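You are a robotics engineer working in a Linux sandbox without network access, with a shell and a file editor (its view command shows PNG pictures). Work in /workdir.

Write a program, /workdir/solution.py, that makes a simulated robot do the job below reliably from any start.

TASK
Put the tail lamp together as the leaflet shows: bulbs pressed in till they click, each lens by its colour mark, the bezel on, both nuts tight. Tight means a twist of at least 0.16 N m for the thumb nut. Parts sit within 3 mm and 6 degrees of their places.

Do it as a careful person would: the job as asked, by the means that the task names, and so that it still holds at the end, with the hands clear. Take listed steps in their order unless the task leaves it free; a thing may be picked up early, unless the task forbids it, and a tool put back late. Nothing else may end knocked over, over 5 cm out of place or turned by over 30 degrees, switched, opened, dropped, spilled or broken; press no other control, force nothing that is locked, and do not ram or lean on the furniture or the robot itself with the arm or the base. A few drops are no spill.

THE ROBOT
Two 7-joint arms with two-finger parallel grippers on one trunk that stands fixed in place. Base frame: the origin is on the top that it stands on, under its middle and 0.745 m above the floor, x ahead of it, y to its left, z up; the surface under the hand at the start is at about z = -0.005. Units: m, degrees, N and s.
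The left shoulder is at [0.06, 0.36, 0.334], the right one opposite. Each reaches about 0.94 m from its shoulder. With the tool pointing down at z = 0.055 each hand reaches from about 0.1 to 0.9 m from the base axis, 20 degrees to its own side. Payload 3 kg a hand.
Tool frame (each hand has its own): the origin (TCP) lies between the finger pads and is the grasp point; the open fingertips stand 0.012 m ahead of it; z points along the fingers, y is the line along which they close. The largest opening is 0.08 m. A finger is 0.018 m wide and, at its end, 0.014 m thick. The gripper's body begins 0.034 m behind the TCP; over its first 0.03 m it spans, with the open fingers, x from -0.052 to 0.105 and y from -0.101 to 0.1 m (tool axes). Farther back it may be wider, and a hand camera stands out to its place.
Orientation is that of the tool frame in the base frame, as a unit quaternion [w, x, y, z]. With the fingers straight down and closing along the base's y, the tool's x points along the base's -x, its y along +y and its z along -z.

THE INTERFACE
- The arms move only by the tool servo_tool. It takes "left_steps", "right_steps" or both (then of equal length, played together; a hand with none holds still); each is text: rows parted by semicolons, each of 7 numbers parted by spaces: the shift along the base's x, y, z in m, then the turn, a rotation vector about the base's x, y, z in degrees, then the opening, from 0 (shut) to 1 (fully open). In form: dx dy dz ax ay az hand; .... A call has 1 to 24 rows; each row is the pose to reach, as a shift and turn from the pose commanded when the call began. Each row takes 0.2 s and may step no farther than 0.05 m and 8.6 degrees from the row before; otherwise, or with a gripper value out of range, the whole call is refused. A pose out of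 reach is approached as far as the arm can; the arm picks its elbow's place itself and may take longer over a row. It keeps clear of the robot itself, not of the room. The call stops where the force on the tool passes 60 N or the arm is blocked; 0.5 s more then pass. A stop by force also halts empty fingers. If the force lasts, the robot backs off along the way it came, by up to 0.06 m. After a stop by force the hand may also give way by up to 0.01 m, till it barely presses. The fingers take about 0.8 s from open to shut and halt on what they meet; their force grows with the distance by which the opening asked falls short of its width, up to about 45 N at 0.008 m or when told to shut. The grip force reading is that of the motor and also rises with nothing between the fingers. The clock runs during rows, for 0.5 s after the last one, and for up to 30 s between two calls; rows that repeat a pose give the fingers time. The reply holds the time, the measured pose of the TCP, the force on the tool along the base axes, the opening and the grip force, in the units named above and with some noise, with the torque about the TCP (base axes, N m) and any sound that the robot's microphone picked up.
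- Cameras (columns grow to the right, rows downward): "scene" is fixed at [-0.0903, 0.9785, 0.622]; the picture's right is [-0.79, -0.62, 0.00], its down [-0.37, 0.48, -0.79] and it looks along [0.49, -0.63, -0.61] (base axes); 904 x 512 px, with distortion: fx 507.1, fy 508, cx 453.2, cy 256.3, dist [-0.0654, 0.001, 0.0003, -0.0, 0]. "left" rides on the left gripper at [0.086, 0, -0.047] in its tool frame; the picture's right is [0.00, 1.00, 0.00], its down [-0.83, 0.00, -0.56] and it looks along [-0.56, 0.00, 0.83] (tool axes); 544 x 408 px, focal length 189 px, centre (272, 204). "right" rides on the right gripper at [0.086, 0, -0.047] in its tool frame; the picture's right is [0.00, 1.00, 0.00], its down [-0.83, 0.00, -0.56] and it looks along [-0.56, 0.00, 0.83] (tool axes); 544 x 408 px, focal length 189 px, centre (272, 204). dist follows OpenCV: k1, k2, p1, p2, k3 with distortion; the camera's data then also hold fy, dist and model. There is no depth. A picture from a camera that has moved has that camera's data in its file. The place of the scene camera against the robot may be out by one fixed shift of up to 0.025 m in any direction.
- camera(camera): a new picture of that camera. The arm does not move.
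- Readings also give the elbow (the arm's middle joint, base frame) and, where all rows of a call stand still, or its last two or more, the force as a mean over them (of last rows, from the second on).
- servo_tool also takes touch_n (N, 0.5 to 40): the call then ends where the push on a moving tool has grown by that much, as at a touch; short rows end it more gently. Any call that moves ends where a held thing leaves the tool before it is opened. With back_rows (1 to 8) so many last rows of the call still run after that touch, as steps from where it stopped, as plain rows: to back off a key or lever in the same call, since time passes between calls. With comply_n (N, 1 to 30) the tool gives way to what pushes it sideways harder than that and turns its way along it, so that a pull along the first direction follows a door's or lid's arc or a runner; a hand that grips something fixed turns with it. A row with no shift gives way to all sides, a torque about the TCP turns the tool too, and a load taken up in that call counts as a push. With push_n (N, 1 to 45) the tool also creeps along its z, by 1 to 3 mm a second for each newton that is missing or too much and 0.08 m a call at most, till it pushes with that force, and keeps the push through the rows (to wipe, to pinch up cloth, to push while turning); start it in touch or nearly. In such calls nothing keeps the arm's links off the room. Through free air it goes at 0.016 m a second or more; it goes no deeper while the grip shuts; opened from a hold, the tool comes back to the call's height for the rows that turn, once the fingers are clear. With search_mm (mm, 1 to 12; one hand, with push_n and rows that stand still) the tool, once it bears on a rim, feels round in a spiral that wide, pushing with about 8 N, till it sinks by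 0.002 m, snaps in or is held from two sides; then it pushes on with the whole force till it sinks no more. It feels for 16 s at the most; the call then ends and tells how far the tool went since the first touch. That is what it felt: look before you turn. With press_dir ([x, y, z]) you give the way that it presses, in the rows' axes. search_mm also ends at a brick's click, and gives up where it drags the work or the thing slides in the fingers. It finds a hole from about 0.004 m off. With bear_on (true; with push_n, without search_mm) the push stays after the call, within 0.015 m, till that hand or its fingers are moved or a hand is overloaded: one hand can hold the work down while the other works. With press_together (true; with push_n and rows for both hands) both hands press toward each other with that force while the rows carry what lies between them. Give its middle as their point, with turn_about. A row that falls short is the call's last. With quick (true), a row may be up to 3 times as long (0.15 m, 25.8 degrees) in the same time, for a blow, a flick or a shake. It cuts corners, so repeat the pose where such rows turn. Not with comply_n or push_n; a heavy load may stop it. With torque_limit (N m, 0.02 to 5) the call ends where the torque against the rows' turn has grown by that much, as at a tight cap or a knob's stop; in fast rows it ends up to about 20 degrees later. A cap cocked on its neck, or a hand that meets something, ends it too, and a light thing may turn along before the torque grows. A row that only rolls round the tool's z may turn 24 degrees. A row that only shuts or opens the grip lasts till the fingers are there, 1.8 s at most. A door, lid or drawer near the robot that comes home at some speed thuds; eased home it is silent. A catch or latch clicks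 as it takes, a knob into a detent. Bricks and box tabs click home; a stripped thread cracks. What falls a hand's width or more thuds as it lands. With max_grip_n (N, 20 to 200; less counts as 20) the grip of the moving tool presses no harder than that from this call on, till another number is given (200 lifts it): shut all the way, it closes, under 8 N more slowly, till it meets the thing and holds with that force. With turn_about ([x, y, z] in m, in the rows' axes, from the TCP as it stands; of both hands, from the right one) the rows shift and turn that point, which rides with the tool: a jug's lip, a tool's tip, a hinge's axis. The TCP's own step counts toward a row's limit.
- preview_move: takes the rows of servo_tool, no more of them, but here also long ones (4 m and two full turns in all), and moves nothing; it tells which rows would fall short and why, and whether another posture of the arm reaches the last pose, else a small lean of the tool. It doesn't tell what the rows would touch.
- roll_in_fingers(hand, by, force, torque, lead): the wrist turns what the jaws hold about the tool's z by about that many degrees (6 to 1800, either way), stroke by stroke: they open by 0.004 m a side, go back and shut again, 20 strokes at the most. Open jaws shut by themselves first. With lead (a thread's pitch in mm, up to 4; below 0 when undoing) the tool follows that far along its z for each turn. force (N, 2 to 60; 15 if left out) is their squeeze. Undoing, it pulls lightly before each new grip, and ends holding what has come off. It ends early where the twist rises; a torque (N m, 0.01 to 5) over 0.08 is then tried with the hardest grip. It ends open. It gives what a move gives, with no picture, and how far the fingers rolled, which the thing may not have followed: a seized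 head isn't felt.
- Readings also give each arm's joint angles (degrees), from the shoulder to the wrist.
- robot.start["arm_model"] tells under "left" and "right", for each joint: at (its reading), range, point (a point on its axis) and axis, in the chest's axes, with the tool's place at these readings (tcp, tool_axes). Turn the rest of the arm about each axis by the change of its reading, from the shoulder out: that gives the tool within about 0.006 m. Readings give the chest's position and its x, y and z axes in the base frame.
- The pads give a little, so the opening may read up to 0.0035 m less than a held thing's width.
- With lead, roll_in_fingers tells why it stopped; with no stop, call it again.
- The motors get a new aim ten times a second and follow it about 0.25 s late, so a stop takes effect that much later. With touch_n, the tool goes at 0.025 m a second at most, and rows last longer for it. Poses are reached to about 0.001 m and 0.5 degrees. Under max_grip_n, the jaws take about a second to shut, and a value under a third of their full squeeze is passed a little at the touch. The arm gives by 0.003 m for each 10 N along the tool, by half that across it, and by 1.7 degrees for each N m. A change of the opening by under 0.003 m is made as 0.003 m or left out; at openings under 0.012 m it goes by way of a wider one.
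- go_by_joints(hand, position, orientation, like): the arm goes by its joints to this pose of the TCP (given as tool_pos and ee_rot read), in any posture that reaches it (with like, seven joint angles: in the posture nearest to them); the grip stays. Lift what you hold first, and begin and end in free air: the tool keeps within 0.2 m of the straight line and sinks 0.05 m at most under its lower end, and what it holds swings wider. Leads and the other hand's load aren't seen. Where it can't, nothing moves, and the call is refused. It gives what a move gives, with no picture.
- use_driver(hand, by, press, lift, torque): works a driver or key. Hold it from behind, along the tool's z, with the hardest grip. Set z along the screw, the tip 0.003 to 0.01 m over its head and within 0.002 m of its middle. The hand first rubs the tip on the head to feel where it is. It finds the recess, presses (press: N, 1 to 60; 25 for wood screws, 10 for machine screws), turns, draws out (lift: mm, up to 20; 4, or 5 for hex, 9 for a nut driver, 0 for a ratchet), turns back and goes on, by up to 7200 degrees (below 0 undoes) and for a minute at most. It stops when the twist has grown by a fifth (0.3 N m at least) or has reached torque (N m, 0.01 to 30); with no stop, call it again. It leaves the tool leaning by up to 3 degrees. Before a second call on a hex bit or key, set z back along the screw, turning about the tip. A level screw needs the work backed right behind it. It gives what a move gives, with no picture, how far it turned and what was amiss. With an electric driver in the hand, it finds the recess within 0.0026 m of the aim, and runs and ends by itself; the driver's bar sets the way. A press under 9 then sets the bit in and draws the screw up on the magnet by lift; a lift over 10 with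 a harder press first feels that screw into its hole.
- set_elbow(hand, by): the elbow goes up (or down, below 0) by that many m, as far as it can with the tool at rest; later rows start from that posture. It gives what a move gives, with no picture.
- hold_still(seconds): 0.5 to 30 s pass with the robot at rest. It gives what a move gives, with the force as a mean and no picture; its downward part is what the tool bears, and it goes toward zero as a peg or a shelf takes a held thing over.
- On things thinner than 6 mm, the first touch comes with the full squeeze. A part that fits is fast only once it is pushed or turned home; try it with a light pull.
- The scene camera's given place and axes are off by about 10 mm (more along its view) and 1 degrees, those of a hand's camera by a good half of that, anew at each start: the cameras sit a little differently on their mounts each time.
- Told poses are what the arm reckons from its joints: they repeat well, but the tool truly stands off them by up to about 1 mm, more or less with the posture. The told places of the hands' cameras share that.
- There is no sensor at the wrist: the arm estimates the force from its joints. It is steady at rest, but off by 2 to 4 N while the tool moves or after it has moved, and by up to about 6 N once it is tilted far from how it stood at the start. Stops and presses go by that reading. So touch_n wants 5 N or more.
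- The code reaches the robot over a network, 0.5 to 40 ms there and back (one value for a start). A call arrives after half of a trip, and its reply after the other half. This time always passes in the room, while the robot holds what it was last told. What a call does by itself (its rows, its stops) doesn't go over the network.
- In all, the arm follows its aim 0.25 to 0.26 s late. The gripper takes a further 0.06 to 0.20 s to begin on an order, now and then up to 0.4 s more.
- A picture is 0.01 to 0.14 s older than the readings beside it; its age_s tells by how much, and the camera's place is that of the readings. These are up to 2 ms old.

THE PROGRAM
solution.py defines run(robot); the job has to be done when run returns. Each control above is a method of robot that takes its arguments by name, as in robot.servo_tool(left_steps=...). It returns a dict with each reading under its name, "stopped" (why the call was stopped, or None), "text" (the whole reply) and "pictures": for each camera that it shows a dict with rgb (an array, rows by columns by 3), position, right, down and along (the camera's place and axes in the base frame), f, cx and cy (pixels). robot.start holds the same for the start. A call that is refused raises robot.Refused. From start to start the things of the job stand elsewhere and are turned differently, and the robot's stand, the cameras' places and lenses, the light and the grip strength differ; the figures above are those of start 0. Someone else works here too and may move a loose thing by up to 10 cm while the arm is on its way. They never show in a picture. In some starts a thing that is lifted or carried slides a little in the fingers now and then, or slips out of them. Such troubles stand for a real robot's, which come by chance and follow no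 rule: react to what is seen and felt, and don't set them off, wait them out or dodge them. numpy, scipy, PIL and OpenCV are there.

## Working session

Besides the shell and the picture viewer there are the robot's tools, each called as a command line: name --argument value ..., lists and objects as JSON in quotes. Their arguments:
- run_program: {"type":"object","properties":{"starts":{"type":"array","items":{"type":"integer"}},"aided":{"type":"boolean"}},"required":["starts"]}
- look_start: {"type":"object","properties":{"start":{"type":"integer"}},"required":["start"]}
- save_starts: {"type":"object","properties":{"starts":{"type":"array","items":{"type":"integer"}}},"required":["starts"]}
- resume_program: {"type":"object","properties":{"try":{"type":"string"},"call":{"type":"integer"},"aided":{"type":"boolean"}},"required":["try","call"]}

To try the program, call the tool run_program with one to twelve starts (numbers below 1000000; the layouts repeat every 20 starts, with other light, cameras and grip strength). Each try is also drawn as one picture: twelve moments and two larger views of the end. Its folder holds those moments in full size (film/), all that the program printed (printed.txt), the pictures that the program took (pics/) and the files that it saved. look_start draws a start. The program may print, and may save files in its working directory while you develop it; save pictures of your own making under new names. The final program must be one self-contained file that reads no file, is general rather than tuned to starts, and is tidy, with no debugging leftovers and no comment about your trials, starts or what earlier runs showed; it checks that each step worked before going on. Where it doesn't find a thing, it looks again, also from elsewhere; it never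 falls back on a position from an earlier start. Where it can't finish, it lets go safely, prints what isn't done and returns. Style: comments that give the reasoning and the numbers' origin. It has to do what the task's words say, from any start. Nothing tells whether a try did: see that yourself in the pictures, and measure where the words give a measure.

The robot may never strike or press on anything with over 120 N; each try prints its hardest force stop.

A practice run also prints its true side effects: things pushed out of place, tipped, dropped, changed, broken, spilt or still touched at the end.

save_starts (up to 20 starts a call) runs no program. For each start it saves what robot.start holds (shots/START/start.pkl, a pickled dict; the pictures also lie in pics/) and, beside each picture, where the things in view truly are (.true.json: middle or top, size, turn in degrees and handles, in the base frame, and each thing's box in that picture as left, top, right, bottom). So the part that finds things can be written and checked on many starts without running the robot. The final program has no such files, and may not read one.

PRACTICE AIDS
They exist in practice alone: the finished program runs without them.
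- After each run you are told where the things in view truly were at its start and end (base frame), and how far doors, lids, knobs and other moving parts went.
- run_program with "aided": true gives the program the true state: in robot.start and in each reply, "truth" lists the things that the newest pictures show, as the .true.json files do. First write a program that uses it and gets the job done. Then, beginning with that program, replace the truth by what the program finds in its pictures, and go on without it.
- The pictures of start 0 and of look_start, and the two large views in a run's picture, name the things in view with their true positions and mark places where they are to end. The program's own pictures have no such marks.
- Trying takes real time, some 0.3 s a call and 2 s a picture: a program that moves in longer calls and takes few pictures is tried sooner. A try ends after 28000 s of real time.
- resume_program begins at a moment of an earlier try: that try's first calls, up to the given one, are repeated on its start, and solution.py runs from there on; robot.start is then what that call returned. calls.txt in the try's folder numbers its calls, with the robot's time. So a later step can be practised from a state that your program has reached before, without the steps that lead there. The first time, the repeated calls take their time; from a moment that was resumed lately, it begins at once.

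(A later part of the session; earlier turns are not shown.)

```bash
cd /workdir && cat src/a_head.py src/f_arm.py && cat dev/t4.py dev/extra.py dev/hook.py dev/build.sh
```

```text
"""Assemble the tail lamp: bulbs, lenses, bezel, thumb nuts, in the leaflet's order.

Everything is located with the hand cameras, which are calibrated first. The left
hand fits the parts; the right one holds a part that lay on its side while the left
takes it anew from the top. Lengths are in m, angles in degrees, in the base frame.
"""
import contextlib
import copy
import itertools
from dataclasses import dataclass, field, replace

import cv2
import numpy as np
from scipy import ndimage
from scipy.optimize import least_squares
from scipy.spatial import Delaunay, cKDTree
from scipy.spatial.transform import Rotation

X, Y, UP = np.eye(3)


class Setback(Exception):
    """A step did not work out; its caller may try again."""


# ---------------------------------------------------------------- geometry

def turn(axis, degrees):
    return Rotation.from_rotvec(np.multiply(axis, degrees), degrees=True).as_matrix()


def unit(v):
    return v / np.maximum(np.linalg.norm(v, axis=-1, keepdims=True), 1e-12)


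def heading(v):
    return np.degrees(np.arctan2(v[1], v[0]))


def wrap(degrees):
    return (degrees + 180) % 360 - 180


def angle_between(a, b):
    return np.degrees(np.arccos(np.clip(unit(a) @ unit(b), -1, 1)))


def flat_distance(a, b):
    return np.linalg.norm(np.asarray(a)[..., :2] - np.asarray(b)[..., :2], axis=-1)


class Pose:
    """A frame: origin p and axes R (columns). Calling it maps local points out."""

    def __init__(self, p=(0, 0, 0), R=np.eye(3)):
        self.p, self.R = np.array(p, float), np.array(R, float)

    def __call__(self, points):
        return np.asarray(points) @ self.R.T + self.p

    def __mul__(self, other):
        return Pose(self(other.p), self.R @ other.R)

    def inverse(self):
        return Pose(-self.p @ self.R, self.R.T)

    def local(self, points):
        return (np.asarray(points) - self.p) @ self.R

    def shifted(self, by):
        return Pose(self.p + by, self.R)

    def at_height(self, z):
        return Pose([*self.p[:2], z], self.R)

    def moved(self, twist):
        """Shifted by twist[:3] and turned about its origin by twist[3:] (degrees)."""
        return Pose(self.p + twist[:3], turn(twist[3:], 1) @ self.R)

    def turned(self, degrees):
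        return Pose(self.p, turn(UP, degrees) @ self.R)

    def twist_to(self, other):
        return np.r_[other.p - self.p, Rotation.from_matrix(other.R @ self.R.T).as_rotvec(degrees=True)]

    @property
    def axis(self):
        return self.R[:, 2]


def pointing_down(p, yaw, pitch=0):
    """A tool pose whose camera faces along the heading yaw; pitch tips its view downward."""
    return Pose(p, turn(UP, yaw) @ turn(Y, 180 + pitch))


def circle(radius, z, x=0.0, count=48):
    a = np.arange(count) * 2 * np.pi / count
    return np.c_[x + radius * np.cos(a), radius * np.sin(a), np.full(count, z)]


def circle_edge(radius, z, x=0.0, count=32):
    """An edge is an array of rows: a point on it and its direction there."""
    points = circle(radius, z, x, count)
    return np.c_[points, unit(np.roll(points, -1, 0) - np.roll(points, 1, 0))]


NO_EDGES = np.zeros((0, 6))


def line_edge(a, b, count):
    a, b = np.array(a, float), np.array(b, float)
    share = (np.arange(count)[:, None] + 1) / (count + 1)
    return np.c_[a + share * (b - a), np.tile(unit(b - a), (count, 1))]


def frame_edge(half_x, half_y, z):
    """The sides of a level rectangle, with a point at each corner and about every 5 mm."""
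    corners = np.array([[1, 1, 1], [-1, 1, 1], [-1, -1, 1], [1, -1, 1]]) * [half_x, half_y, z]
    points = np.vstack([np.linspace(a, b, int(np.linalg.norm(b - a) / 0.005), endpoint=False)
                        for a, b in zip(corners, np.roll(corners, -1, 0))])
    return np.c_[points, unit(np.roll(points, -1, 0) - points)]


# ---------------------------------------------------------------- the arms

FULL_GAP = 0.08
FIRMEST = 200  # the limit on the grip that means none
COLUMN = np.array([0.06, 0.36, 0])  # the foot of the left arm
POST = np.zeros(3)                  # the trunk's, between the arms
# From the arm model: nearer to its column than this, an arm that points down runs out
# of elbow and has to fold its wrist over. That in turn limits how high it can hover.
FOLD_RADIUS = 0.32
HOVER_BY_RADIUS = [0.16, 0.19, 0.22, FOLD_RADIUS], [0.07, 0.09, 0.105, 0.115]


class Arm:
    """One arm with its gripper and camera. Both arms share the newest readings."""

    def __init__(self, robot, side, readings):
        self.robot, self.side, self.readings = robot, side, readings
        self.sign = 1 if side == "left" else -1
        self.column = COLUMN * [1, self.sign, 1]
        # Rows count from the commanded pose, so that one is tracked beside the measured one.
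        self.aim, self.opening = self.pose, FULL_GAP
        self.correction, self.cast = Pose(), 1
        self.sounds = ""

    def read(self, name):
        return np.array(self.readings[f"{self.side}_{name}"])

    @property
    def pose(self):
        return Pose(self.read("tool_pos"), Rotation.from_quat(np.roll(self.read("ee_rot"), -1)).as_matrix())

    @property
    def gap(self):
        return float(self.read("finger_gap"))

    @property
    def fold(self):
        """The way (-1, 0 or 1) the wrist is folded: the forearm rolled over and the wrist bent backward."""
        roll, bend = self.read("joint angles")[4:6]
        return int(np.sign(roll)) if abs(roll) > 90 and bend < 20 else 0

    @property
    def is_holding(self):
        return self.opening == 0 and self.gap > 0.004

    def order(self, control, **arguments):
        try:
            reply = getattr(self.robot, control)(**arguments)
        except self.robot.Refused as refusal:
            raise Setback(f"{control} was refused: {refusal}") from None
        self.readings.update(reply)
        self.sounds += str(reply.get("heard") or "")
        return reply

    def look(self):
        self.order("hold_still", seconds=0.5)  # the arm settles, and the picture is older than the readings
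        picture = self.robot.camera(camera=self.side)["pictures"][self.side]
        return View(picture, self.pose, self.gap, self.correction, self.cast)

    def follow(self, path, **options):
        """Go through these poses, one a row; tell whether nothing stopped it."""
        for start in range(0, len(path), 24):
            leg = path[start:start + 24]
            rows = [" ".join(f"{v:.5f}" for v in (*self.aim.twist_to(pose), self.opening / FULL_GAP)) for pose in leg]
            reply = self.order("servo_tool", **{f"{self.side}_steps": ";".join(rows)}, **options)
            if reply["stopped"] or "out of reach" in reply["text"] or "push_n" in options:
                self.aim = self.pose
                return False
            self.aim = leg[-1]
        return True

    def slide(self, goal, step=0.03, spin=8, **options):
        """Go straight toward goal, by at most step and spin a row."""
        twist = self.aim.twist_to(goal)
        count = np.ceil(max(1, np.linalg.norm(twist[:3]) / step, np.linalg.norm(twist[3:]) / spin))
        return self.follow([self.aim.moved(twist * row / count) for row in np.arange(1, count + 1)], **options)

    def reach(self, goal, **options):
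        if not self.slide(goal, **options):
            raise Setback(f"the {self.side} hand was held up on its way")

    def grip(self, opening, force=30):
        self.opening = min(opening, FULL_GAP)
        self.slide(self.aim, max_grip_n=force)

    def take_over(self, other, width):
        """Close on what the other hand holds, which lets go only once this one feels the right width."""
        opening = self.opening
        self.grip(0, 28)
        if abs(self.gap - width) > 0.004:
            self.grip(opening)
            raise Setback(f"the {self.side} hand missed what the other holds")
        other.grip(other.gap + 0.012)

    def lower(self, z, force=6):
        """Go straight down toward the height z; tell whether the hand or its load touched something."""
        goal = self.aim.at_height(z)
        if self.slide(goal, step=0.003, touch_n=force):
            return False
        if not self.readings["stopped"]:
            raise Setback(f"the {self.side} hand cannot reach down there")
        self.aim = goal.at_height(self.pose.p[2])
        return True

    def wiggle_past(self, z):
        """Creep down past the height z, darting about within 1.4 mm, so that a close-fitting part finds its way in."""
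        self.lower(z + 0.002, 12)
        middle, heights = self.aim, np.arange(z + 0.002, z - 0.004, -0.00009)
        # The golden angle spreads the places evenly over the disc; some 20 of them pass in 2 mm of descent.
        path = [middle.at_height(height).shifted(turn(UP, 137.5 * row) @ X * 0.0014 * np.sqrt(0.755 * row % 1))
                .turned(0.4 * np.sin(1.1 * row)) for row, height in enumerate(heights)]
        self.follow(path + [middle.at_height(heights[-1])], touch_n=20)  # rubbing inside the fit takes about 10 N

    def bearings(self, pose):
        """Distance and heading of a pose from the column, and the tool's yaw against that heading."""
        azimuth = heading(pose.p - self.column)
        return flat_distance(pose.p, self.column), azimuth, wrap(heading(pose.R[:, 1]) - 90 - azimuth)

    def wrist_turn(self, pose, fold):
        """About how far the last joint is from the middle of its range (-45, give or take 164)."""
        return wrap(self.sign * self.bearings(pose)[2] - 160 * fold + 45)

    def fold_for(self, pose):
        """The way (-1, 0 or 1) to fold the wrist for a pose that points down; the present one if it will do."""
        leeway = 0.008 * (flat_distance(pose.p, self.aim.p) < 0.02)  # a small correction is no reason to change
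        if self.bearings(pose)[0] > FOLD_RADIUS + (0.02 + leeway if self.fold else -0.005 - leeway):
            return 0
        return min((1, -1), key=lambda fold: abs(self.wrist_turn(pose, fold)) * (fold != self.fold or
                                                                               abs(self.wrist_turn(pose, fold)) > 120))

    def strain(self, pose):
        return abs(self.wrist_turn(pose, self.fold_for(pose)))

    def can_reach(self, pose):
        """Whether a pose that points down is in reach."""
        radius, _, yaw = self.bearings(pose)
        # Near the column the camera has to be on the far side.
        least_yaw = np.interp(radius, [0.14, 0.16, 0.19, 0.21, 0.215], [181, 160, 140, 100, 0])
        return radius < 0.78 and abs(yaw) >= least_yaw and self.strain(pose) < 156 - 15 * abs(self.fold_for(pose))

    def posture_for(self, pose, fold):
        """Joint angles that are right at the gates, and elsewhere good enough to pick among the solutions."""
        azimuth, last = self.bearings(pose)[1], self.wrist_turn(pose, fold) - 45
        middle = [9, 53 * fold, 150, 162 * fold, -26] if fold else [-9, 0, 168, 0, 21]
        return [-self.sign * azimuth - 48 * fold, *middle, last]

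    def pose_in(self, posture):
        """Where the arm model has the tool at these joint angles."""
        model = self.robot.start["arm_model"][self.side]
        pose = Pose(model["tcp"], np.transpose(model["tool_axes"]))
        for point, axis, angle in reversed(list(zip(model["point"], model["axis"], posture - model["at"]))):
            pose = Pose(point, turn(axis, angle)) * Pose(point).inverse() * pose
        return pose.shifted(self.robot.start["chest position"])

    def swing(self, goal, posture=None):
        """Go by the joints."""
        posture = self.posture_for(goal, self.fold) if posture is None else posture
        orientation = np.roll(Rotation.from_matrix(goal.R).as_quat(), 1)
        reply = self.order("go_by_joints", hand=self.side, position=goal.p.tolist(),
                           orientation=orientation.tolist(), like=[float(angle) for angle in posture])
        self.aim = self.pose if reply["stopped"] else goal
        if reply["stopped"]:
            raise Setback(f"the {self.side} arm was stopped on its way")

    def hover(self, pose):
        """The pose, raised if need be so that the hand and its load clear all parts."""
        return pose.at_height(max(pose.p[2], np.interp(self.bearings(pose)[0], *HOVER_BY_RADIUS)))

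    def gate(self, azimuth, yaw, fold):
        """A pose on a ring round the column, where the hand is free to turn any way."""
        place = [0.265, 0, 0.12] if fold else [0.335, 0, 0.125]
        return pointing_down(self.column + turn(UP, azimuth) @ place, azimuth + yaw)

    def rise(self):
        goal = self.hover(self.aim)
        if goal.p[2] > self.aim.p[2] + 0.002:
            self.slide(goal, step=0.02)
        # A push leaves the commanded pose deeper than the tool stood; in free air the two agree again.
        if np.linalg.norm(self.pose.p - self.aim.p) > 0.0015:
            self.aim = self.pose
            self.slide(goal)

    def withdraw(self):
        self.rise()
        if self.aim.p[2] < 0.15:
            self.slide(self.gate(*self.bearings(self.aim)[1:], self.fold))

    def refold(self, fold):
        """Change the wrist's fold, by way of none."""
        self.withdraw()
        if fold != self.fold:
            inward = -52 * self.sign  # the hand swings out; here it is far from the leaflet and the table's edges
            self.swing(self.gate(inward, self.bearings(self.aim)[2], self.fold))
            for stage in (0, fold) if fold and self.fold else (fold,):
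                goal = self.posture_for(self.gate(inward, self.sign * (160 * stage - 45), stage), stage)
                # The hand tips by 20 degrees on the way, which with a load is allowed only bit by bit.
                for posture in np.linspace(self.read("joint angles"), goal, 8)[1:]:
                    self.swing(self.pose_in(posture), posture)

    def travel(self, goal):
        """Hover over a pose that points down. Long ways go by the joints, since long rows let the elbow wander."""
        twist, fold = self.aim.twist_to(goal), self.fold_for(goal)
        wrist_turns = self.wrist_turn(self.aim, fold) - self.wrist_turn(goal, fold)
        if np.linalg.norm(twist[:2]) > 0.12 or fold != self.fold or abs(wrist_turns) > 60:
            self.refold(fold)
            self.swing(self.gate(*self.bearings(goal)[1:], fold))
        self.rise()
        self.reach(self.hover(goal))

    def let_go(self):
        self.grip(self.gap + 0.01)
        self.rise()

    def set_down(self, pose):
        """Lower what the hand holds toward a pose until it touches, and leave it there."""
        self.travel(pose)
        self.lower(pose.p[2])
        self.let_go()

    def park(self):
        goal = pointing_down(self.column + turn(UP, 40 * self.sign) @ [0.4, 0, 0.32], 40 * self.sign)
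        if np.linalg.norm(goal.p - self.aim.p) > 0.01:
            self.refold(0)
            self.swing(goal)

def _run(robot):
    f=Fitter(robot); a=f.left; mid=a.aim.turned(10); a.opening=.0306
    def yaw():
        a.look(); t=min((t for t in TRUTH['now'] if 'nut' in t['name']),key=lambda t:flat_distance(t['centre'],a.pose.p)); b=[t for t in TRUTH['now'] if 'body' in t['name']][0]
        return t['yaw'],b['yaw']
    T=lambda:round(a.read('torque')[2]*100)
    a.slide(a.aim.shifted(.004*UP)); a.aim=a.pose; mid=a.aim.turned(10)
    y0=yaw(); rel=lambda y:(round(wrap(y0[0]-y0[1]-y[0]+y[1])),round(y0[1]-y[1]))
    a.reach(mid.turned(42)); b=a.pose; out=[]
    for k in range(13):
        a.grip(0,GRIP); t0=T(); F=a.read('finger_force')
        a.slide(a.aim.turned(-6),spin=2); t1=T(); fz=a.read('wrist_force')[2]
        a.grip(.028); t2=T(); r=rel(yaw())
        print(f'RES {6*k+6:3}{r[0]:3}/{r[1]} {t0:3}{t1:4}{t2:4} ={t1-t2:3} {fz:3.0f}',a.sounds)
    print('RES grip',F)
GRIP=45
# how far past six turns each nut truly went (aided runs)
import sys,glob,re
for d in sorted(sum((glob.glob('/workdir/runs/'+a) for a in sys.argv[1:]),[])):
    L=list(open(d+'/log.txt')); out=[]; y0=None; on=False; pat=''
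    for l in L:
        m=re.search(r'truth thumb nut .* yaw (\S+)',l)
        if l.startswith('  stops'): on=True; cnt=l.split()[2]; pat+=l.split()[1]
        g=re.search(r'max_gr=200 .* g0.022\d/(\S+)',l)
        if g: F=g[1]
        if m and not on: y0=float(m[1])
        if m and on: out.append(f"{(y0-float(m[1])+180)%360-180:4.0f} (count {-int(cnt):4} {pat[-8:]})"); on=False; pat=''
    if out: print(d.split('/')[-1],F,*out)


# ---- dev hooks
import sys,pickle,time
np.set_printoptions(suppress=True,precision=4,linewidth=200)
SHOTS=[]; TRUTH={}
class Spy:
    def __init__(s,robot): s._r=robot; s.start=robot.start; s.Refused=robot.Refused; s.n=0; s.last=robot.start; s.log=open('log.txt','w',buffering=1); s.f=open('shots.pk','wb'); s.k=0
    def __getattr__(s,name):
        def call(**kw):
            h=kw.get('hand') or ('right' if 'right_steps' in kw else 'left'); s.n+=1
            short={k:(v if not k.endswith('steps') else '%dx[%s]'%(v.count(';')+1,' '.join('%g'%round(float(a),4 if i<3 else 2) for i,a in enumerate(v.split(';')[-1].split())))) for k,v in kw.items() if k not in('orientation','hand')}
            short=' '.join(f"{k[:6]}={np.round(v,3).tolist() if isinstance(v,list) else v}" for k,v in short.items())
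            try: r=getattr(s._r,name)(**kw)
            except s.Refused as e: print(f'#{s.n} REFUSED',name,short,e,file=s.log); raise
            if name=='camera':
                c=kw['camera']; pic=dict(r['pictures'][c]); q=s.last[c+'_ee_rot']
                pic.update(pose=(np.array(s.last[c+'_tool_pos']),Rotation.from_quat([*q[1:],q[0]]).as_matrix()),gap=s.last[c+'_finger_gap'],truth=r.get('truth'),h=c,tag=f'#{s.n}')
                pic['rgb']=cv2.imencode('.png',pic['rgb'],[16,1])[1]; pickle.dump(pic,s.f); s.f.flush(); TRUTH['now']=r.get('truth')
                print(f'#{s.n} shot {s.k}',file=s.log); s.k+=1
            else:
                s.last=r
                if name!='hold_still' or r.get('heard'):
                    extra=[l for l in r['text'].split('\n') if not l.startswith(('left_','right_','chest','time_s','truth','stopped','left joints allow','right joints allow'))]
                    print(f"#{s.n} t{r['time_s']} {name[:5]} {h[0]} {short} -> {r[h+'_tool_pos']} F{r[h+'_wrist_force']} Tz{r[h+'_torque'][2]} g{r[h+'_finger_gap']}/{r[h+'_finger_force']} q{np.round(r[h+'_joint angles']).astype(int).tolist()}".replace(', ',' '),(r['stopped'] or '')[:60],' '.join(extra)[:260],file=s.log)
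            return r
        return call
_run=run
def run(robot):
    spy=Spy(robot); out=sys.stdout; sys.stdout=spy.log; t=time.process_time()
    try: _run(spy)
    finally: sys.stdout=out; print('calls',spy.n,'shots',spy.k,'cpu',round(time.process_time()-t))
def truth(thing):
    T=[t for t in TRUTH.get('now') or [] if thing.kind.name in t['name']]
    if T:
        c=thing.pose({BULB:[0,0,-.008],BODY:[0,0,.019]}.get(thing.kind,[0,0,0])); t=min(T,key=lambda t:np.linalg.norm(t['centre']-c))
        print('    truth',t['name'],t['centre'],'err',((c-t['centre'])*1e3).round(1),'tilt',t['tilt'],round(thing.tilt,1),'yaw',t['yaw'],round(heading(thing.pose.R[:,0]),1))
#!/bin/bash
# dev build: sources + hooks
cd /workdir; cat src/*.py dev/hook.py $@ > solution.py; python dev/names.py solution.py
```

```bash
cd /workdir && cat src/b_parts.py src/g_bench.py
```

```text
# ---------------------------------------------------------------- the hand's shape (tool frame)

# A finger's tip and its slanting shank, generously, with y counted from the pad's face.
FINGER = [np.array([[x, y, z] for x in (-0.011, 0.011) for y, z in outline]) for outline in (
    [(-0.0015, 0.014), (0.016, 0.014), (-0.0015, -0.009), (0.016, -0.009)],
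    [(0.006, -0.005), (0.017, -0.004), (0.013, -0.036), (0.029, -0.026), (0.029, -0.036)])]
PALM_EDGE = np.array([0.03, 0, -0.032])
WRIST = np.array([0, 0, -0.21])
HAND_RADIUS = 0.115  # of palm and camera round the tool's axis


def clearance(tool, opening, points):
    """The least distance of these points from the hand, taken as boxes: fingertips, shanks, palm, camera."""
    boxes = np.array([[-10, 10, 15, 12], [-11, 11, 27, -8], [-33, 33, 101, -34], [-52, 105, 30, -34]]) / 1000
    boxes[:2, 2] += opening / 2
    back, front, side, bottom = boxes.T[..., None]
    x, y, z = tool.local(points).T
    beyond = np.array([np.maximum(back - x, x - front), abs(y) - side, z - bottom])
    return np.min(np.linalg.norm(np.maximum(beyond, 0), axis=0) + np.minimum(beyond.max(0), 0))


# The edges that the camera sees of the open hand's dark pads, eight points on each.
PAD_EDGES = np.vstack([line_edge(*np.multiply(ends, [1, side, 1]) / 1000, 8) for side in (-1, 1) for ends in (
    [(9.44, 41, 8.93), (9.44, 48.84, 8.93)], [(9.44, 48.84, 5), (9.44, 48.84, -4)],
    [(8.4, 48.84, -5.03), (-8.4, 48.84, -5.03)], [(-9.44, 48.84, -5.03), (-9.44, 41, -5.03)],
    [(-9.44, 40.44, -4), (-9.44, 40.44, 1)])])


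# ---------------------------------------------------------------- the things' shapes, measured in close-ups

def turned(*profile, x=0.0):
    """A convex solid of revolution from pairs of radius and height in mm."""
    return np.vstack([circle(radius / 1000, z / 1000, x) for radius, z in profile])


def block(half_x, half_y, bottom, top):
    return np.vstack([frame_edge(half_x, half_y, z)[:, :3] for z in (bottom, top)])


def paleness(rgb):
    """In ratios, so that a white part stands out from the tray in the shade too."""
    return np.log(rgb.min(-1) + 15)


def blueness(rgb):
    return np.clip(4 * np.log((rgb[..., 2] + 10) / (rgb[..., 1] + 10)), -1, 1)


def paperiness(rgb):
    return np.clip(2.5 - 15 * np.ptp(rgb, axis=-1) / (rgb.max(-1) + 20), 0, 1) * np.clip(rgb.min(-1) / 60 - 1, 0, 1)


def hue_between(low, high):
    """Makes a measure of how strongly a colour has a hue in this range, where red is 0 and yellow 60."""
    def likeness(rgb):
        red, green, blue = np.moveaxis(rgb, -1, 0)
        hue = np.degrees(np.arctan2(np.sqrt(3) * (green - blue), 2 * red - green - blue))
        return np.clip(np.minimum(hue - low, high - hue) / 6 + 0.5, 0, 1) * np.ptp(rgb, axis=-1) / (rgb.max(-1) + 20)
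    return likeness


@dataclass(eq=False)
class Kind:
    """A kind of thing. Its z axis is up when it is mounted."""
    name: str
    likeness: object     # tells its colour from the ground's
    inside: np.ndarray   # seen from above: points that have that colour,
    outside: np.ndarray  # and points beside them that have not
    rests: list          # the ways it can lie: the tilt of its axis, its origin's height over the ground
    pieces: list         # convex solids, from its foot to its top
    edges: np.ndarray = field(default_factory=NO_EDGES.copy)       # further edges, seen from its top
    foot_edges: np.ndarray = field(default_factory=NO_EDGES.copy)  # and from its foot
    width: float = 0.0   # between the pads
    hold: float = 0.0    # the TCP's height over its origin: the fingertips stay off what it stands on
    waist: float = 0.0   # where along its axis to take it when it has toppled
    yaws: tuple = (0,)   # the turns in which to look for it

    @property
    def is_round(self):
        return len(self.yaws) == 1

    @property
    def outline(self):
        """What to fit on the table: a bulb's base mirrors the tray or is hidden, so it is left out."""
        return replace(self, pieces=self.pieces[1:]) if self is BULB else self

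    @property
    def sole(self):
        return self.pieces[0] * [0.9, 0.9, 1]

    @property
    def solids(self):
        """The room that it takes. Beads along its face stand for a shape that has no convex pieces."""
        return self.pieces or [turned((4, -8), (4, 0))[::6] + point for point in self.inside]


SOCKETS, STUDS = (-0.056, 0.0, 0.056), (-0.108, 0.108)  # along the body and the bezel
MARKS = np.array([[x, -0.0395, 0.0085] for x in SOCKETS])
TRAY_FLOOR = 0.004
BULB_BASE = 0.0148  # its diameter

BULB = Kind("bulb", paleness, turned((1, 0), (5, 0), (9, 0)), turned((17, 0)), [(78, 0.0125), (0, 0.0285)],
            [turned((7.3, -27.6), (7.3, -11.6)),
             turned((7.3, -11.6), (11.45, -6.1), (12.2, -3.15), (12.2, 3.85), (10.05, 8), (4.25, 12))],
            width=0.0245, hold=0.004)
LENSES = [Kind(f"{colour} lens", likeness, turned((3, 8), (11, 8), (18, 8)), turned((31, 8)),
               [(0, 0.024), (95, 0.0238), (180, 0.024)],
               [turned((26, -23.9), (26, -21.9)), turned((22.9, -21.9), (22.9, 10.15), (19, 18.3), (9.65, 23.4))],
               foot_edges=circle_edge(0.0205, -0.0239),
               width=0.046, hold=-0.001, waist=-0.005)  # the pads stay on the wall: they can catch on the edge under the dome
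          for colour, likeness in (("white", paleness), ("red", hue_between(-25, 13)), ("orange", hue_between(14, 48)))]
NUT = Kind("thumb nut", hue_between(29, 75), turned((5.5, 3), (8, 3)), turned((16, 3)),
           [(0, 0.009), (90, 0.0112), (180, 0.009), (56, 0.011)],
           [turned((7.1, -9.15), (7.1, -3)), turned((11.25, -3), (11.25, 9.15))],
           *(circle_edge(0.00295, z, count=10) for z in (0.00915, -0.00915)), width=0.0226, hold=0.0075, waist=0.003)

BEZEL_RIM = np.vstack([circle_edge(0.0295, 0.004, x) for x in SOCKETS])
BEZEL_ENDS = np.vstack([circle_edge(0.011, 0.004, x, 16) for x in STUDS])
BEZEL = Kind("bezel", paleness,
             np.vstack([turned((26.5, 4), x=x) for x in SOCKETS]
                       + [circle(0.007, 0.004, share * x, 14) for x in STUDS for share in (0.84, 0.89, 1)]),
             np.vstack([turned((19, 4), (34, 4), x=x) for x in SOCKETS] + [turned((16, 4), x=x) for x in STUDS]),
             [(0, 0.011)], [],
             np.vstack([BEZEL_RIM[abs(BEZEL_RIM[:, 1]) > 0.013], BEZEL_ENDS[abs(BEZEL_ENDS[:, 0]) > 0.107]]
                       + [circle_edge(0.0235, 0.004, x) for x in SOCKETS]
                       + [circle_edge(0.0035, 0.004, x, 12) for x in STUDS]
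                       + [line_edge((x, y, 0.004), (0.8 * x, y, 0.004), 6) for x in STUDS for y in (-0.011, 0.011)]),
             width=0.0575, hold=0.002, yaws=range(-90, 90, 3))
BODY = Kind("lamp body", blueness,  # its flange, which no part covers
            np.vstack([np.linspace([-0.122, y, 0.008], [0.122, y, 0.008]) for y in (-0.043, -0.038, 0.038, 0.043)]),
            frame_edge(0.137, 0.057, 0.008)[:, :3], [(0, 0)],
            [block(0.1278, 0.0478, 0.002, 0.008), block(0.121, 0.0305, 0.01, 0.0157)]
            + [turned((18.6, 23.5), x=x) for x in SOCKETS]
            + [turned((8.2, 19.3), x=x) for x in STUDS] + [turned((2.8, 19), (2.8, 37.4), x=x) for x in STUDS],
            np.vstack([circle_edge(radius, z, x, 20) for x in SOCKETS for radius, z in ((0.0077, 0.028), (0.0165, 0.0232))]
                      + [line_edge(mark + (x, -0.005, 0), mark + (x, 0.005, 0), 8) for mark in MARKS for x in (-0.0142, 0.0142)]),
            width=0.0625, hold=0.0245, yaws=range(-90, 90, 3))
# An A3 sheet that leans back along its x axis; the origin is the middle of its foot.
LEAFLET = Kind("leaflet", paperiness, np.linspace([0.008, -0.205, 0], [0.008, 0.205, 0], 60),
               np.vstack([np.linspace([-0.008, -0.21, 0], [-0.008, 0.21, 0], 60)]
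                         + [np.linspace([0.005, side * 0.218, 0], [0.005, side * 0.24, 0], 10) for side in (-1, 1)]),
               [(0, 0)], [np.vstack([np.linspace([0, y, 0.003], [0.14, y, 0.265], 25) for y in np.linspace(-0.21, 0.21, 29)])],
               yaws=range(-40, 40, 2))
# The trays' rims and the rings for the bulbs matter only because a finger could land on them.
TRAYS = [Kind("tray", lambda rgb: 1.0 - is_mat(rgb), frame_edge(x - 0.006, y - 0.006, 0.01)[:, :3],
              frame_edge(x + 0.006, y + 0.006, 0.01)[:, :3], [(0, 0)], [block(x, y, 0.004, 0.014)],
              frame_edge(x - 0.004, y - 0.004, 0.014), yaws=range(-90, 90, 3)) for x, y in ((0.145, 0.135), (0.14, 0.085))]
RING = Kind("ring", paleness, turned((9.8, 0)), turned((15, 0), (4, 0)), [(0, 0.01)],
            [turned((11.8, 0))], circle_edge(0.008, 0, count=12))


# ---------------------------------------------------------------- what is known of the table

# How many there are of each part; the large come first, so that no detail of theirs is taken for a small one.
PARTS = {**dict.fromkeys(LENSES, 1), BEZEL: 1, NUT: 2, BULB: 3}
CREDIBLE = 0.42  # the least share of a shape that pictures have to bear out; clutter gives up to about 0.4


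@dataclass(eq=False)
class Thing:
    kind: Kind
    pose: Pose

    def carried_by(self, frame):
        return Thing(self.kind, frame * self.pose)

    @property
    def points(self):
        return self.pose(np.vstack(self.kind.solids + [self.kind.edges[:, :3]]))

    @property
    def top(self):
        return self.points[:, 2].max()

    @property
    def tilt(self):
        return angle_between(self.pose.axis, UP)

    @property
    def is_upright(self):
        return self.tilt < 30

    @property
    def has_toppled(self):
        """For a bulb it is usual to lie on its side."""
        return self.kind is not BULB and not self.is_upright


class Bench:
    """The table's height and the things on it, as last seen."""

    def __init__(self, table):
        self.table = table
        self.leaflet = self.body = self.area = None
        self.views, self.lens_order, self.trays, self.rings, self.loose = [], [], [], [], []
        self.mounted = []  # their poses count from the body

    def update(self, views):
        """Find everything anew in views of the whole table."""
        self.leaflet = self.best_match(LEAFLET, views)
        # The leaflet shows pictures of all the parts, which must not be taken for them.
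        self.views = [view.without([self.leaflet]) for view in views]
        self.trays = [self.best_match(kind, self.views) for kind in TRAYS]
        self.find_body()
        self.area = mat_area(views, self.table) & (flat_distance(abs(MAP), COLUMN) > 0.14)  # the arms are white too
        self.loose = []
        for kind, count in PARTS.items():
            missing = count - sum(thing.kind is kind for thing in self.mounted)
            # A part has to be somewhere, so even a doubtful sighting is worth a closer look.
            self.loose += self.sightings(kind, 0.7 * CREDIBLE)[:missing] if missing else []
        self.rings = self.sightings(RING, CREDIBLE)
        self.rings += [Thing(RING, thing.pose.at_height(self.trays[0].top))  # a standing bulb hides its ring
                       for thing in self.loose if thing.kind is BULB and thing.is_upright]

    def best_match(self, kind, views):
        fits = []
        for place, yaw, score in likely_places(kind, views, self.table, 3):
            pose = Pose([*place, self.table], turn(UP, yaw))
            pose, support = fit(kind, pose, best_views(views, pose.p), play(0.004, 0.0005, 0.1, 2))
            fits.append((pose, score * support))
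        if not fits:
            raise Setback(f"the {kind.name} is not to be seen")
        return Thing(kind, max(fits, key=lambda found: found[1])[0])

    def ground(self, place):
        on_tray = any((abs(tray.pose.local([*place[:2], 0])) < tray.kind.inside.max(0))[:2].all() for tray in self.trays)
        return self.table + TRAY_FLOOR * on_tray

    def lamp(self, pose=None):
        """The body and the parts on it."""
        return [thing.carried_by(pose or self.body) for thing in (Thing(BODY, Pose()), *self.mounted)]

    def obstacles(self, but=None):
        things = [self.leaflet, *self.trays, *self.rings, *self.loose, *([] if but and but.kind is BODY else self.lamp())]
        return np.vstack([thing.points for thing in things if thing is not but])

    def fit_body(self, pose, views, widely=True):
        """Fit it closely both where it is expected and where a wide search leads, which a parallel edge can mislead."""
        views = [view.without(self.lamp(pose)[1:]) for view in best_views(views, pose.p) or views]
        slack = play(0.003, 0.0001, 0.02, 1.5)
        starts = [pose, fit(BODY, pose, views, slack)[0]] if widely else [pose]
        return max((fit(BODY, start, views, slack / 5) for start in starts), key=lambda found: found[1])

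    def mark_colours(self, pose):
        """For each colour mark, how much it is like each lens. From behind, the body's ridge hides the marks."""
        marks = []
        for mark in pose(MARKS):
            colours = [sample(view.rgb, view.project(mark + circle(0.002, 0))).mean(0)
                       for view in best_views(self.views, mark, 6) if pose.local(view.camera.p)[1] < 0.5 * view.camera.p[2]]
            marks.append(np.median(colours, 0) if colours else np.zeros(3))
        return np.transpose([kind.likeness(np.array(marks)) for kind in LENSES])

    def find_body(self):
        """Its shape is the same from both ends; the colour marks, along one side, tell which is which."""
        fits = [self.fit_body(Pose([*place, self.table], turn(UP, yaw)), self.views)
                for place, yaw, _ in likely_places(BODY, self.views, self.table, 3)]
        pose, support = max(fits, key=lambda found: found[1], default=(None, 0))
        if support < CREDIBLE:
            raise Setback("the lamp body is not to be seen")
        ways = pose, pose * Pose(R=turn(UP, 180))
        if self.body:
            self.body = max(ways, key=lambda way: way.R[:, 0] @ self.body.R[:, 0])
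            return
        readings = [(np.trace(colours[:, order]), way, [LENSES[i] for i in order])
                    for way, colours in zip(ways, map(self.mark_colours, ways))
                    for order in itertools.permutations(range(3))]
        print('marks', np.round([r[0] for r in readings], 2), 'support', round(support, 2))  # dbg
        _, self.body, self.lens_order = max(readings, key=lambda reading: reading[0])

    def follow_body(self, view, widely=True):
        pose, support = self.fit_body(self.body, [view], widely)
        print('  body', round(support, 2), (self.body.twist_to(pose) * [1e3, 1e3, 1e3, 1, 1, 1]).round(1))  # dbg
        if support < CREDIBLE:
            raise Setback("the lamp body is not where it was")
        self.body = pose

    def sightings(self, kind, least):
        """Things of this kind in the views, the surest first, apart from where something else is known to be."""
        taken = np.vstack([self.body(np.r_[np.outer(SOCKETS + STUDS, X), MARKS - 0.006 * X, MARKS + 0.006 * X])]
                          + [thing.pose(thing.kind.inside) for thing in self.loose + self.lamp()[1:]])
        # On its head, only the flange of the white lens is white.
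        guises = [kind, replace(kind, inside=kind.sole * [1, 1, -1])] if kind is LENSES[0] else [kind]
        found = [pose_at(kind, place, yaw, self.views, self.ground(place)) for guise in guises
                 for place, yaw, _ in likely_places(guise, self.views, self.table, 14 if kind.width < 0.03 else 7, self.area)
                 if flat_distance(taken, place).min() > 0.01]
        found.sort(key=lambda sighting: -sighting[1])
        print('  sight', kind.name, [(round(float(s), 2), p.p.round(4).tolist(), round(angle_between(p.axis, UP))) for p, s in found if s > 0.25])  # dbg
        return [Thing(kind, pose) for pose, score in found if score > least]

    def reconsider(self, thing, view):
        """From afar it is hard to tell which way a part has toppled; a view from above it settles that."""
        thing.pose, _ = pose_at(thing.kind, thing.pose.p[:2], 0, [view, *self.views], self.ground(thing.pose.p))

    def follow(self, thing, view):
        """Place a loose thing anew. Only of the bezel does one view tell height and tilt; of others they are kept."""
        slack = play(0.003, 0.002, 1.5, 1) if thing.kind is BEZEL else play(0.004, 0.0002, 0.2, 2)
        pose, support = fit(thing.kind.outline, thing.pose, [view], slack)
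        print('  follow', round(support, 2), (thing.pose.twist_to(pose)[:3] * 1e3).round(1))  # dbg
        if support < CREDIBLE:
            raise Setback(f"the {thing.kind.name} is not where it was")
        thing.pose = with_base_found(pose, [view], 12) if thing.kind is BULB and not thing.is_upright else pose

    def near_seat(self, seat, views):
        """The part that the views show on its seat or within a few mm of it, if any."""
        part = seat.carried_by(self.body)
        taller = [thing for thing in self.lamp()[1:] if thing.top > part.top - 0.001]
        views = [view.without(taller) for view in best_views(views, part.pose.p)]
        # With its height kept, a part that sits too high shows in a single view as shifted.
        pose, score = fit(part.kind.outline, part.pose, views, play(0.002, 0.003 if len(views) > 1 else 0.0003, 1, 1))
        score *= stands_out(part.kind, pose, views)
        print('  filled', round(score, 2), round(stands_out(part.kind, pose, views), 2), ((self.body.local(pose.p) - seat.pose.p) * 1e3).round(1), round(angle_between(pose.axis, UP), 1))  # dbg
        truth(part)  # dbg
        return Thing(part.kind, pose) if score > CREDIBLE else None

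    def sits_on(self, part, seat, high=0.003):
        """Whether a part was seen, and within the task's 3 mm and 6 degrees of its place."""
        if not part:
            return False
        off = self.body.local(part.pose.p) - seat.pose.p
        return np.hypot(*off[:2]) < 0.003 and off[2] < high and part.tilt < 6

    def open_spots(self, column):
        """Places on or between the trays, well away from all things and in easy reach from this column; the best first."""
        spots = MAP[::5, ::5].reshape(-1, 2)
        spots = spots[Delaunay(np.vstack([tray.points[:, :2] for tray in self.trays])).find_simplex(spots) >= 0]
        spots = np.c_[spots, np.full(len(spots), self.table)]
        spots = spots[(self.leaflet.pose.local(spots)[:, 0] < -HAND_RADIUS)
                      & (flat_distance(spots, column) > FOLD_RADIUS) & (flat_distance(spots, POST) > 2 * HAND_RADIUS)]
        room = cKDTree(self.obstacles()[:, :2]).query(spots[:, :2])[0]
        print('  spot', room.max())  # dbg
        return spots[np.argsort(0.02 * flat_distance(spots, column) - np.minimum(room, 0.06))][:max(np.sum(room > 0.04), 30)]

    def roomy_place(self):
        """The nearest pose of the body at which the hand clears the column and the leaflet at all seats."""
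        others = np.vstack([thing.points for thing in (self.leaflet, *self.trays, *self.loose)])
        twists = np.mgrid[-12:13, -12:13, 0:1, 0:1, 0:1, -15:16].reshape(6, -1).T * [0.01, 0.01, 0, 0, 0, 5]
        for twist in twists[np.argsort(np.linalg.norm(twists * [1, 1, 0, 0, 0, 0.0016], axis=1))]:
            seats = self.body.moved(twist)(np.outer(SOCKETS + STUDS, X))
            # The column is 0.11 in radius; at the palm's height the leaflet has leant back by 0.03 at least.
            room = min(flat_distance(seats, COLUMN).min() - 0.11, 0.03 - self.leaflet.pose.local(seats)[:, 0].max())
            if room < HAND_RADIUS + 0.005 * twist.any():
                continue
            way = [self.body.moved(share * twist) for share in (0.3, 0.6, 1) if twist.any()]
            if not any((abs(pose.local(others)) < [0.133, 0.053, 0.05]).all(1).any() for pose in way):  # 5 mm all round
                return self.body.moved(twist)
        raise Setback("there is no room to work on the lamp body")
```

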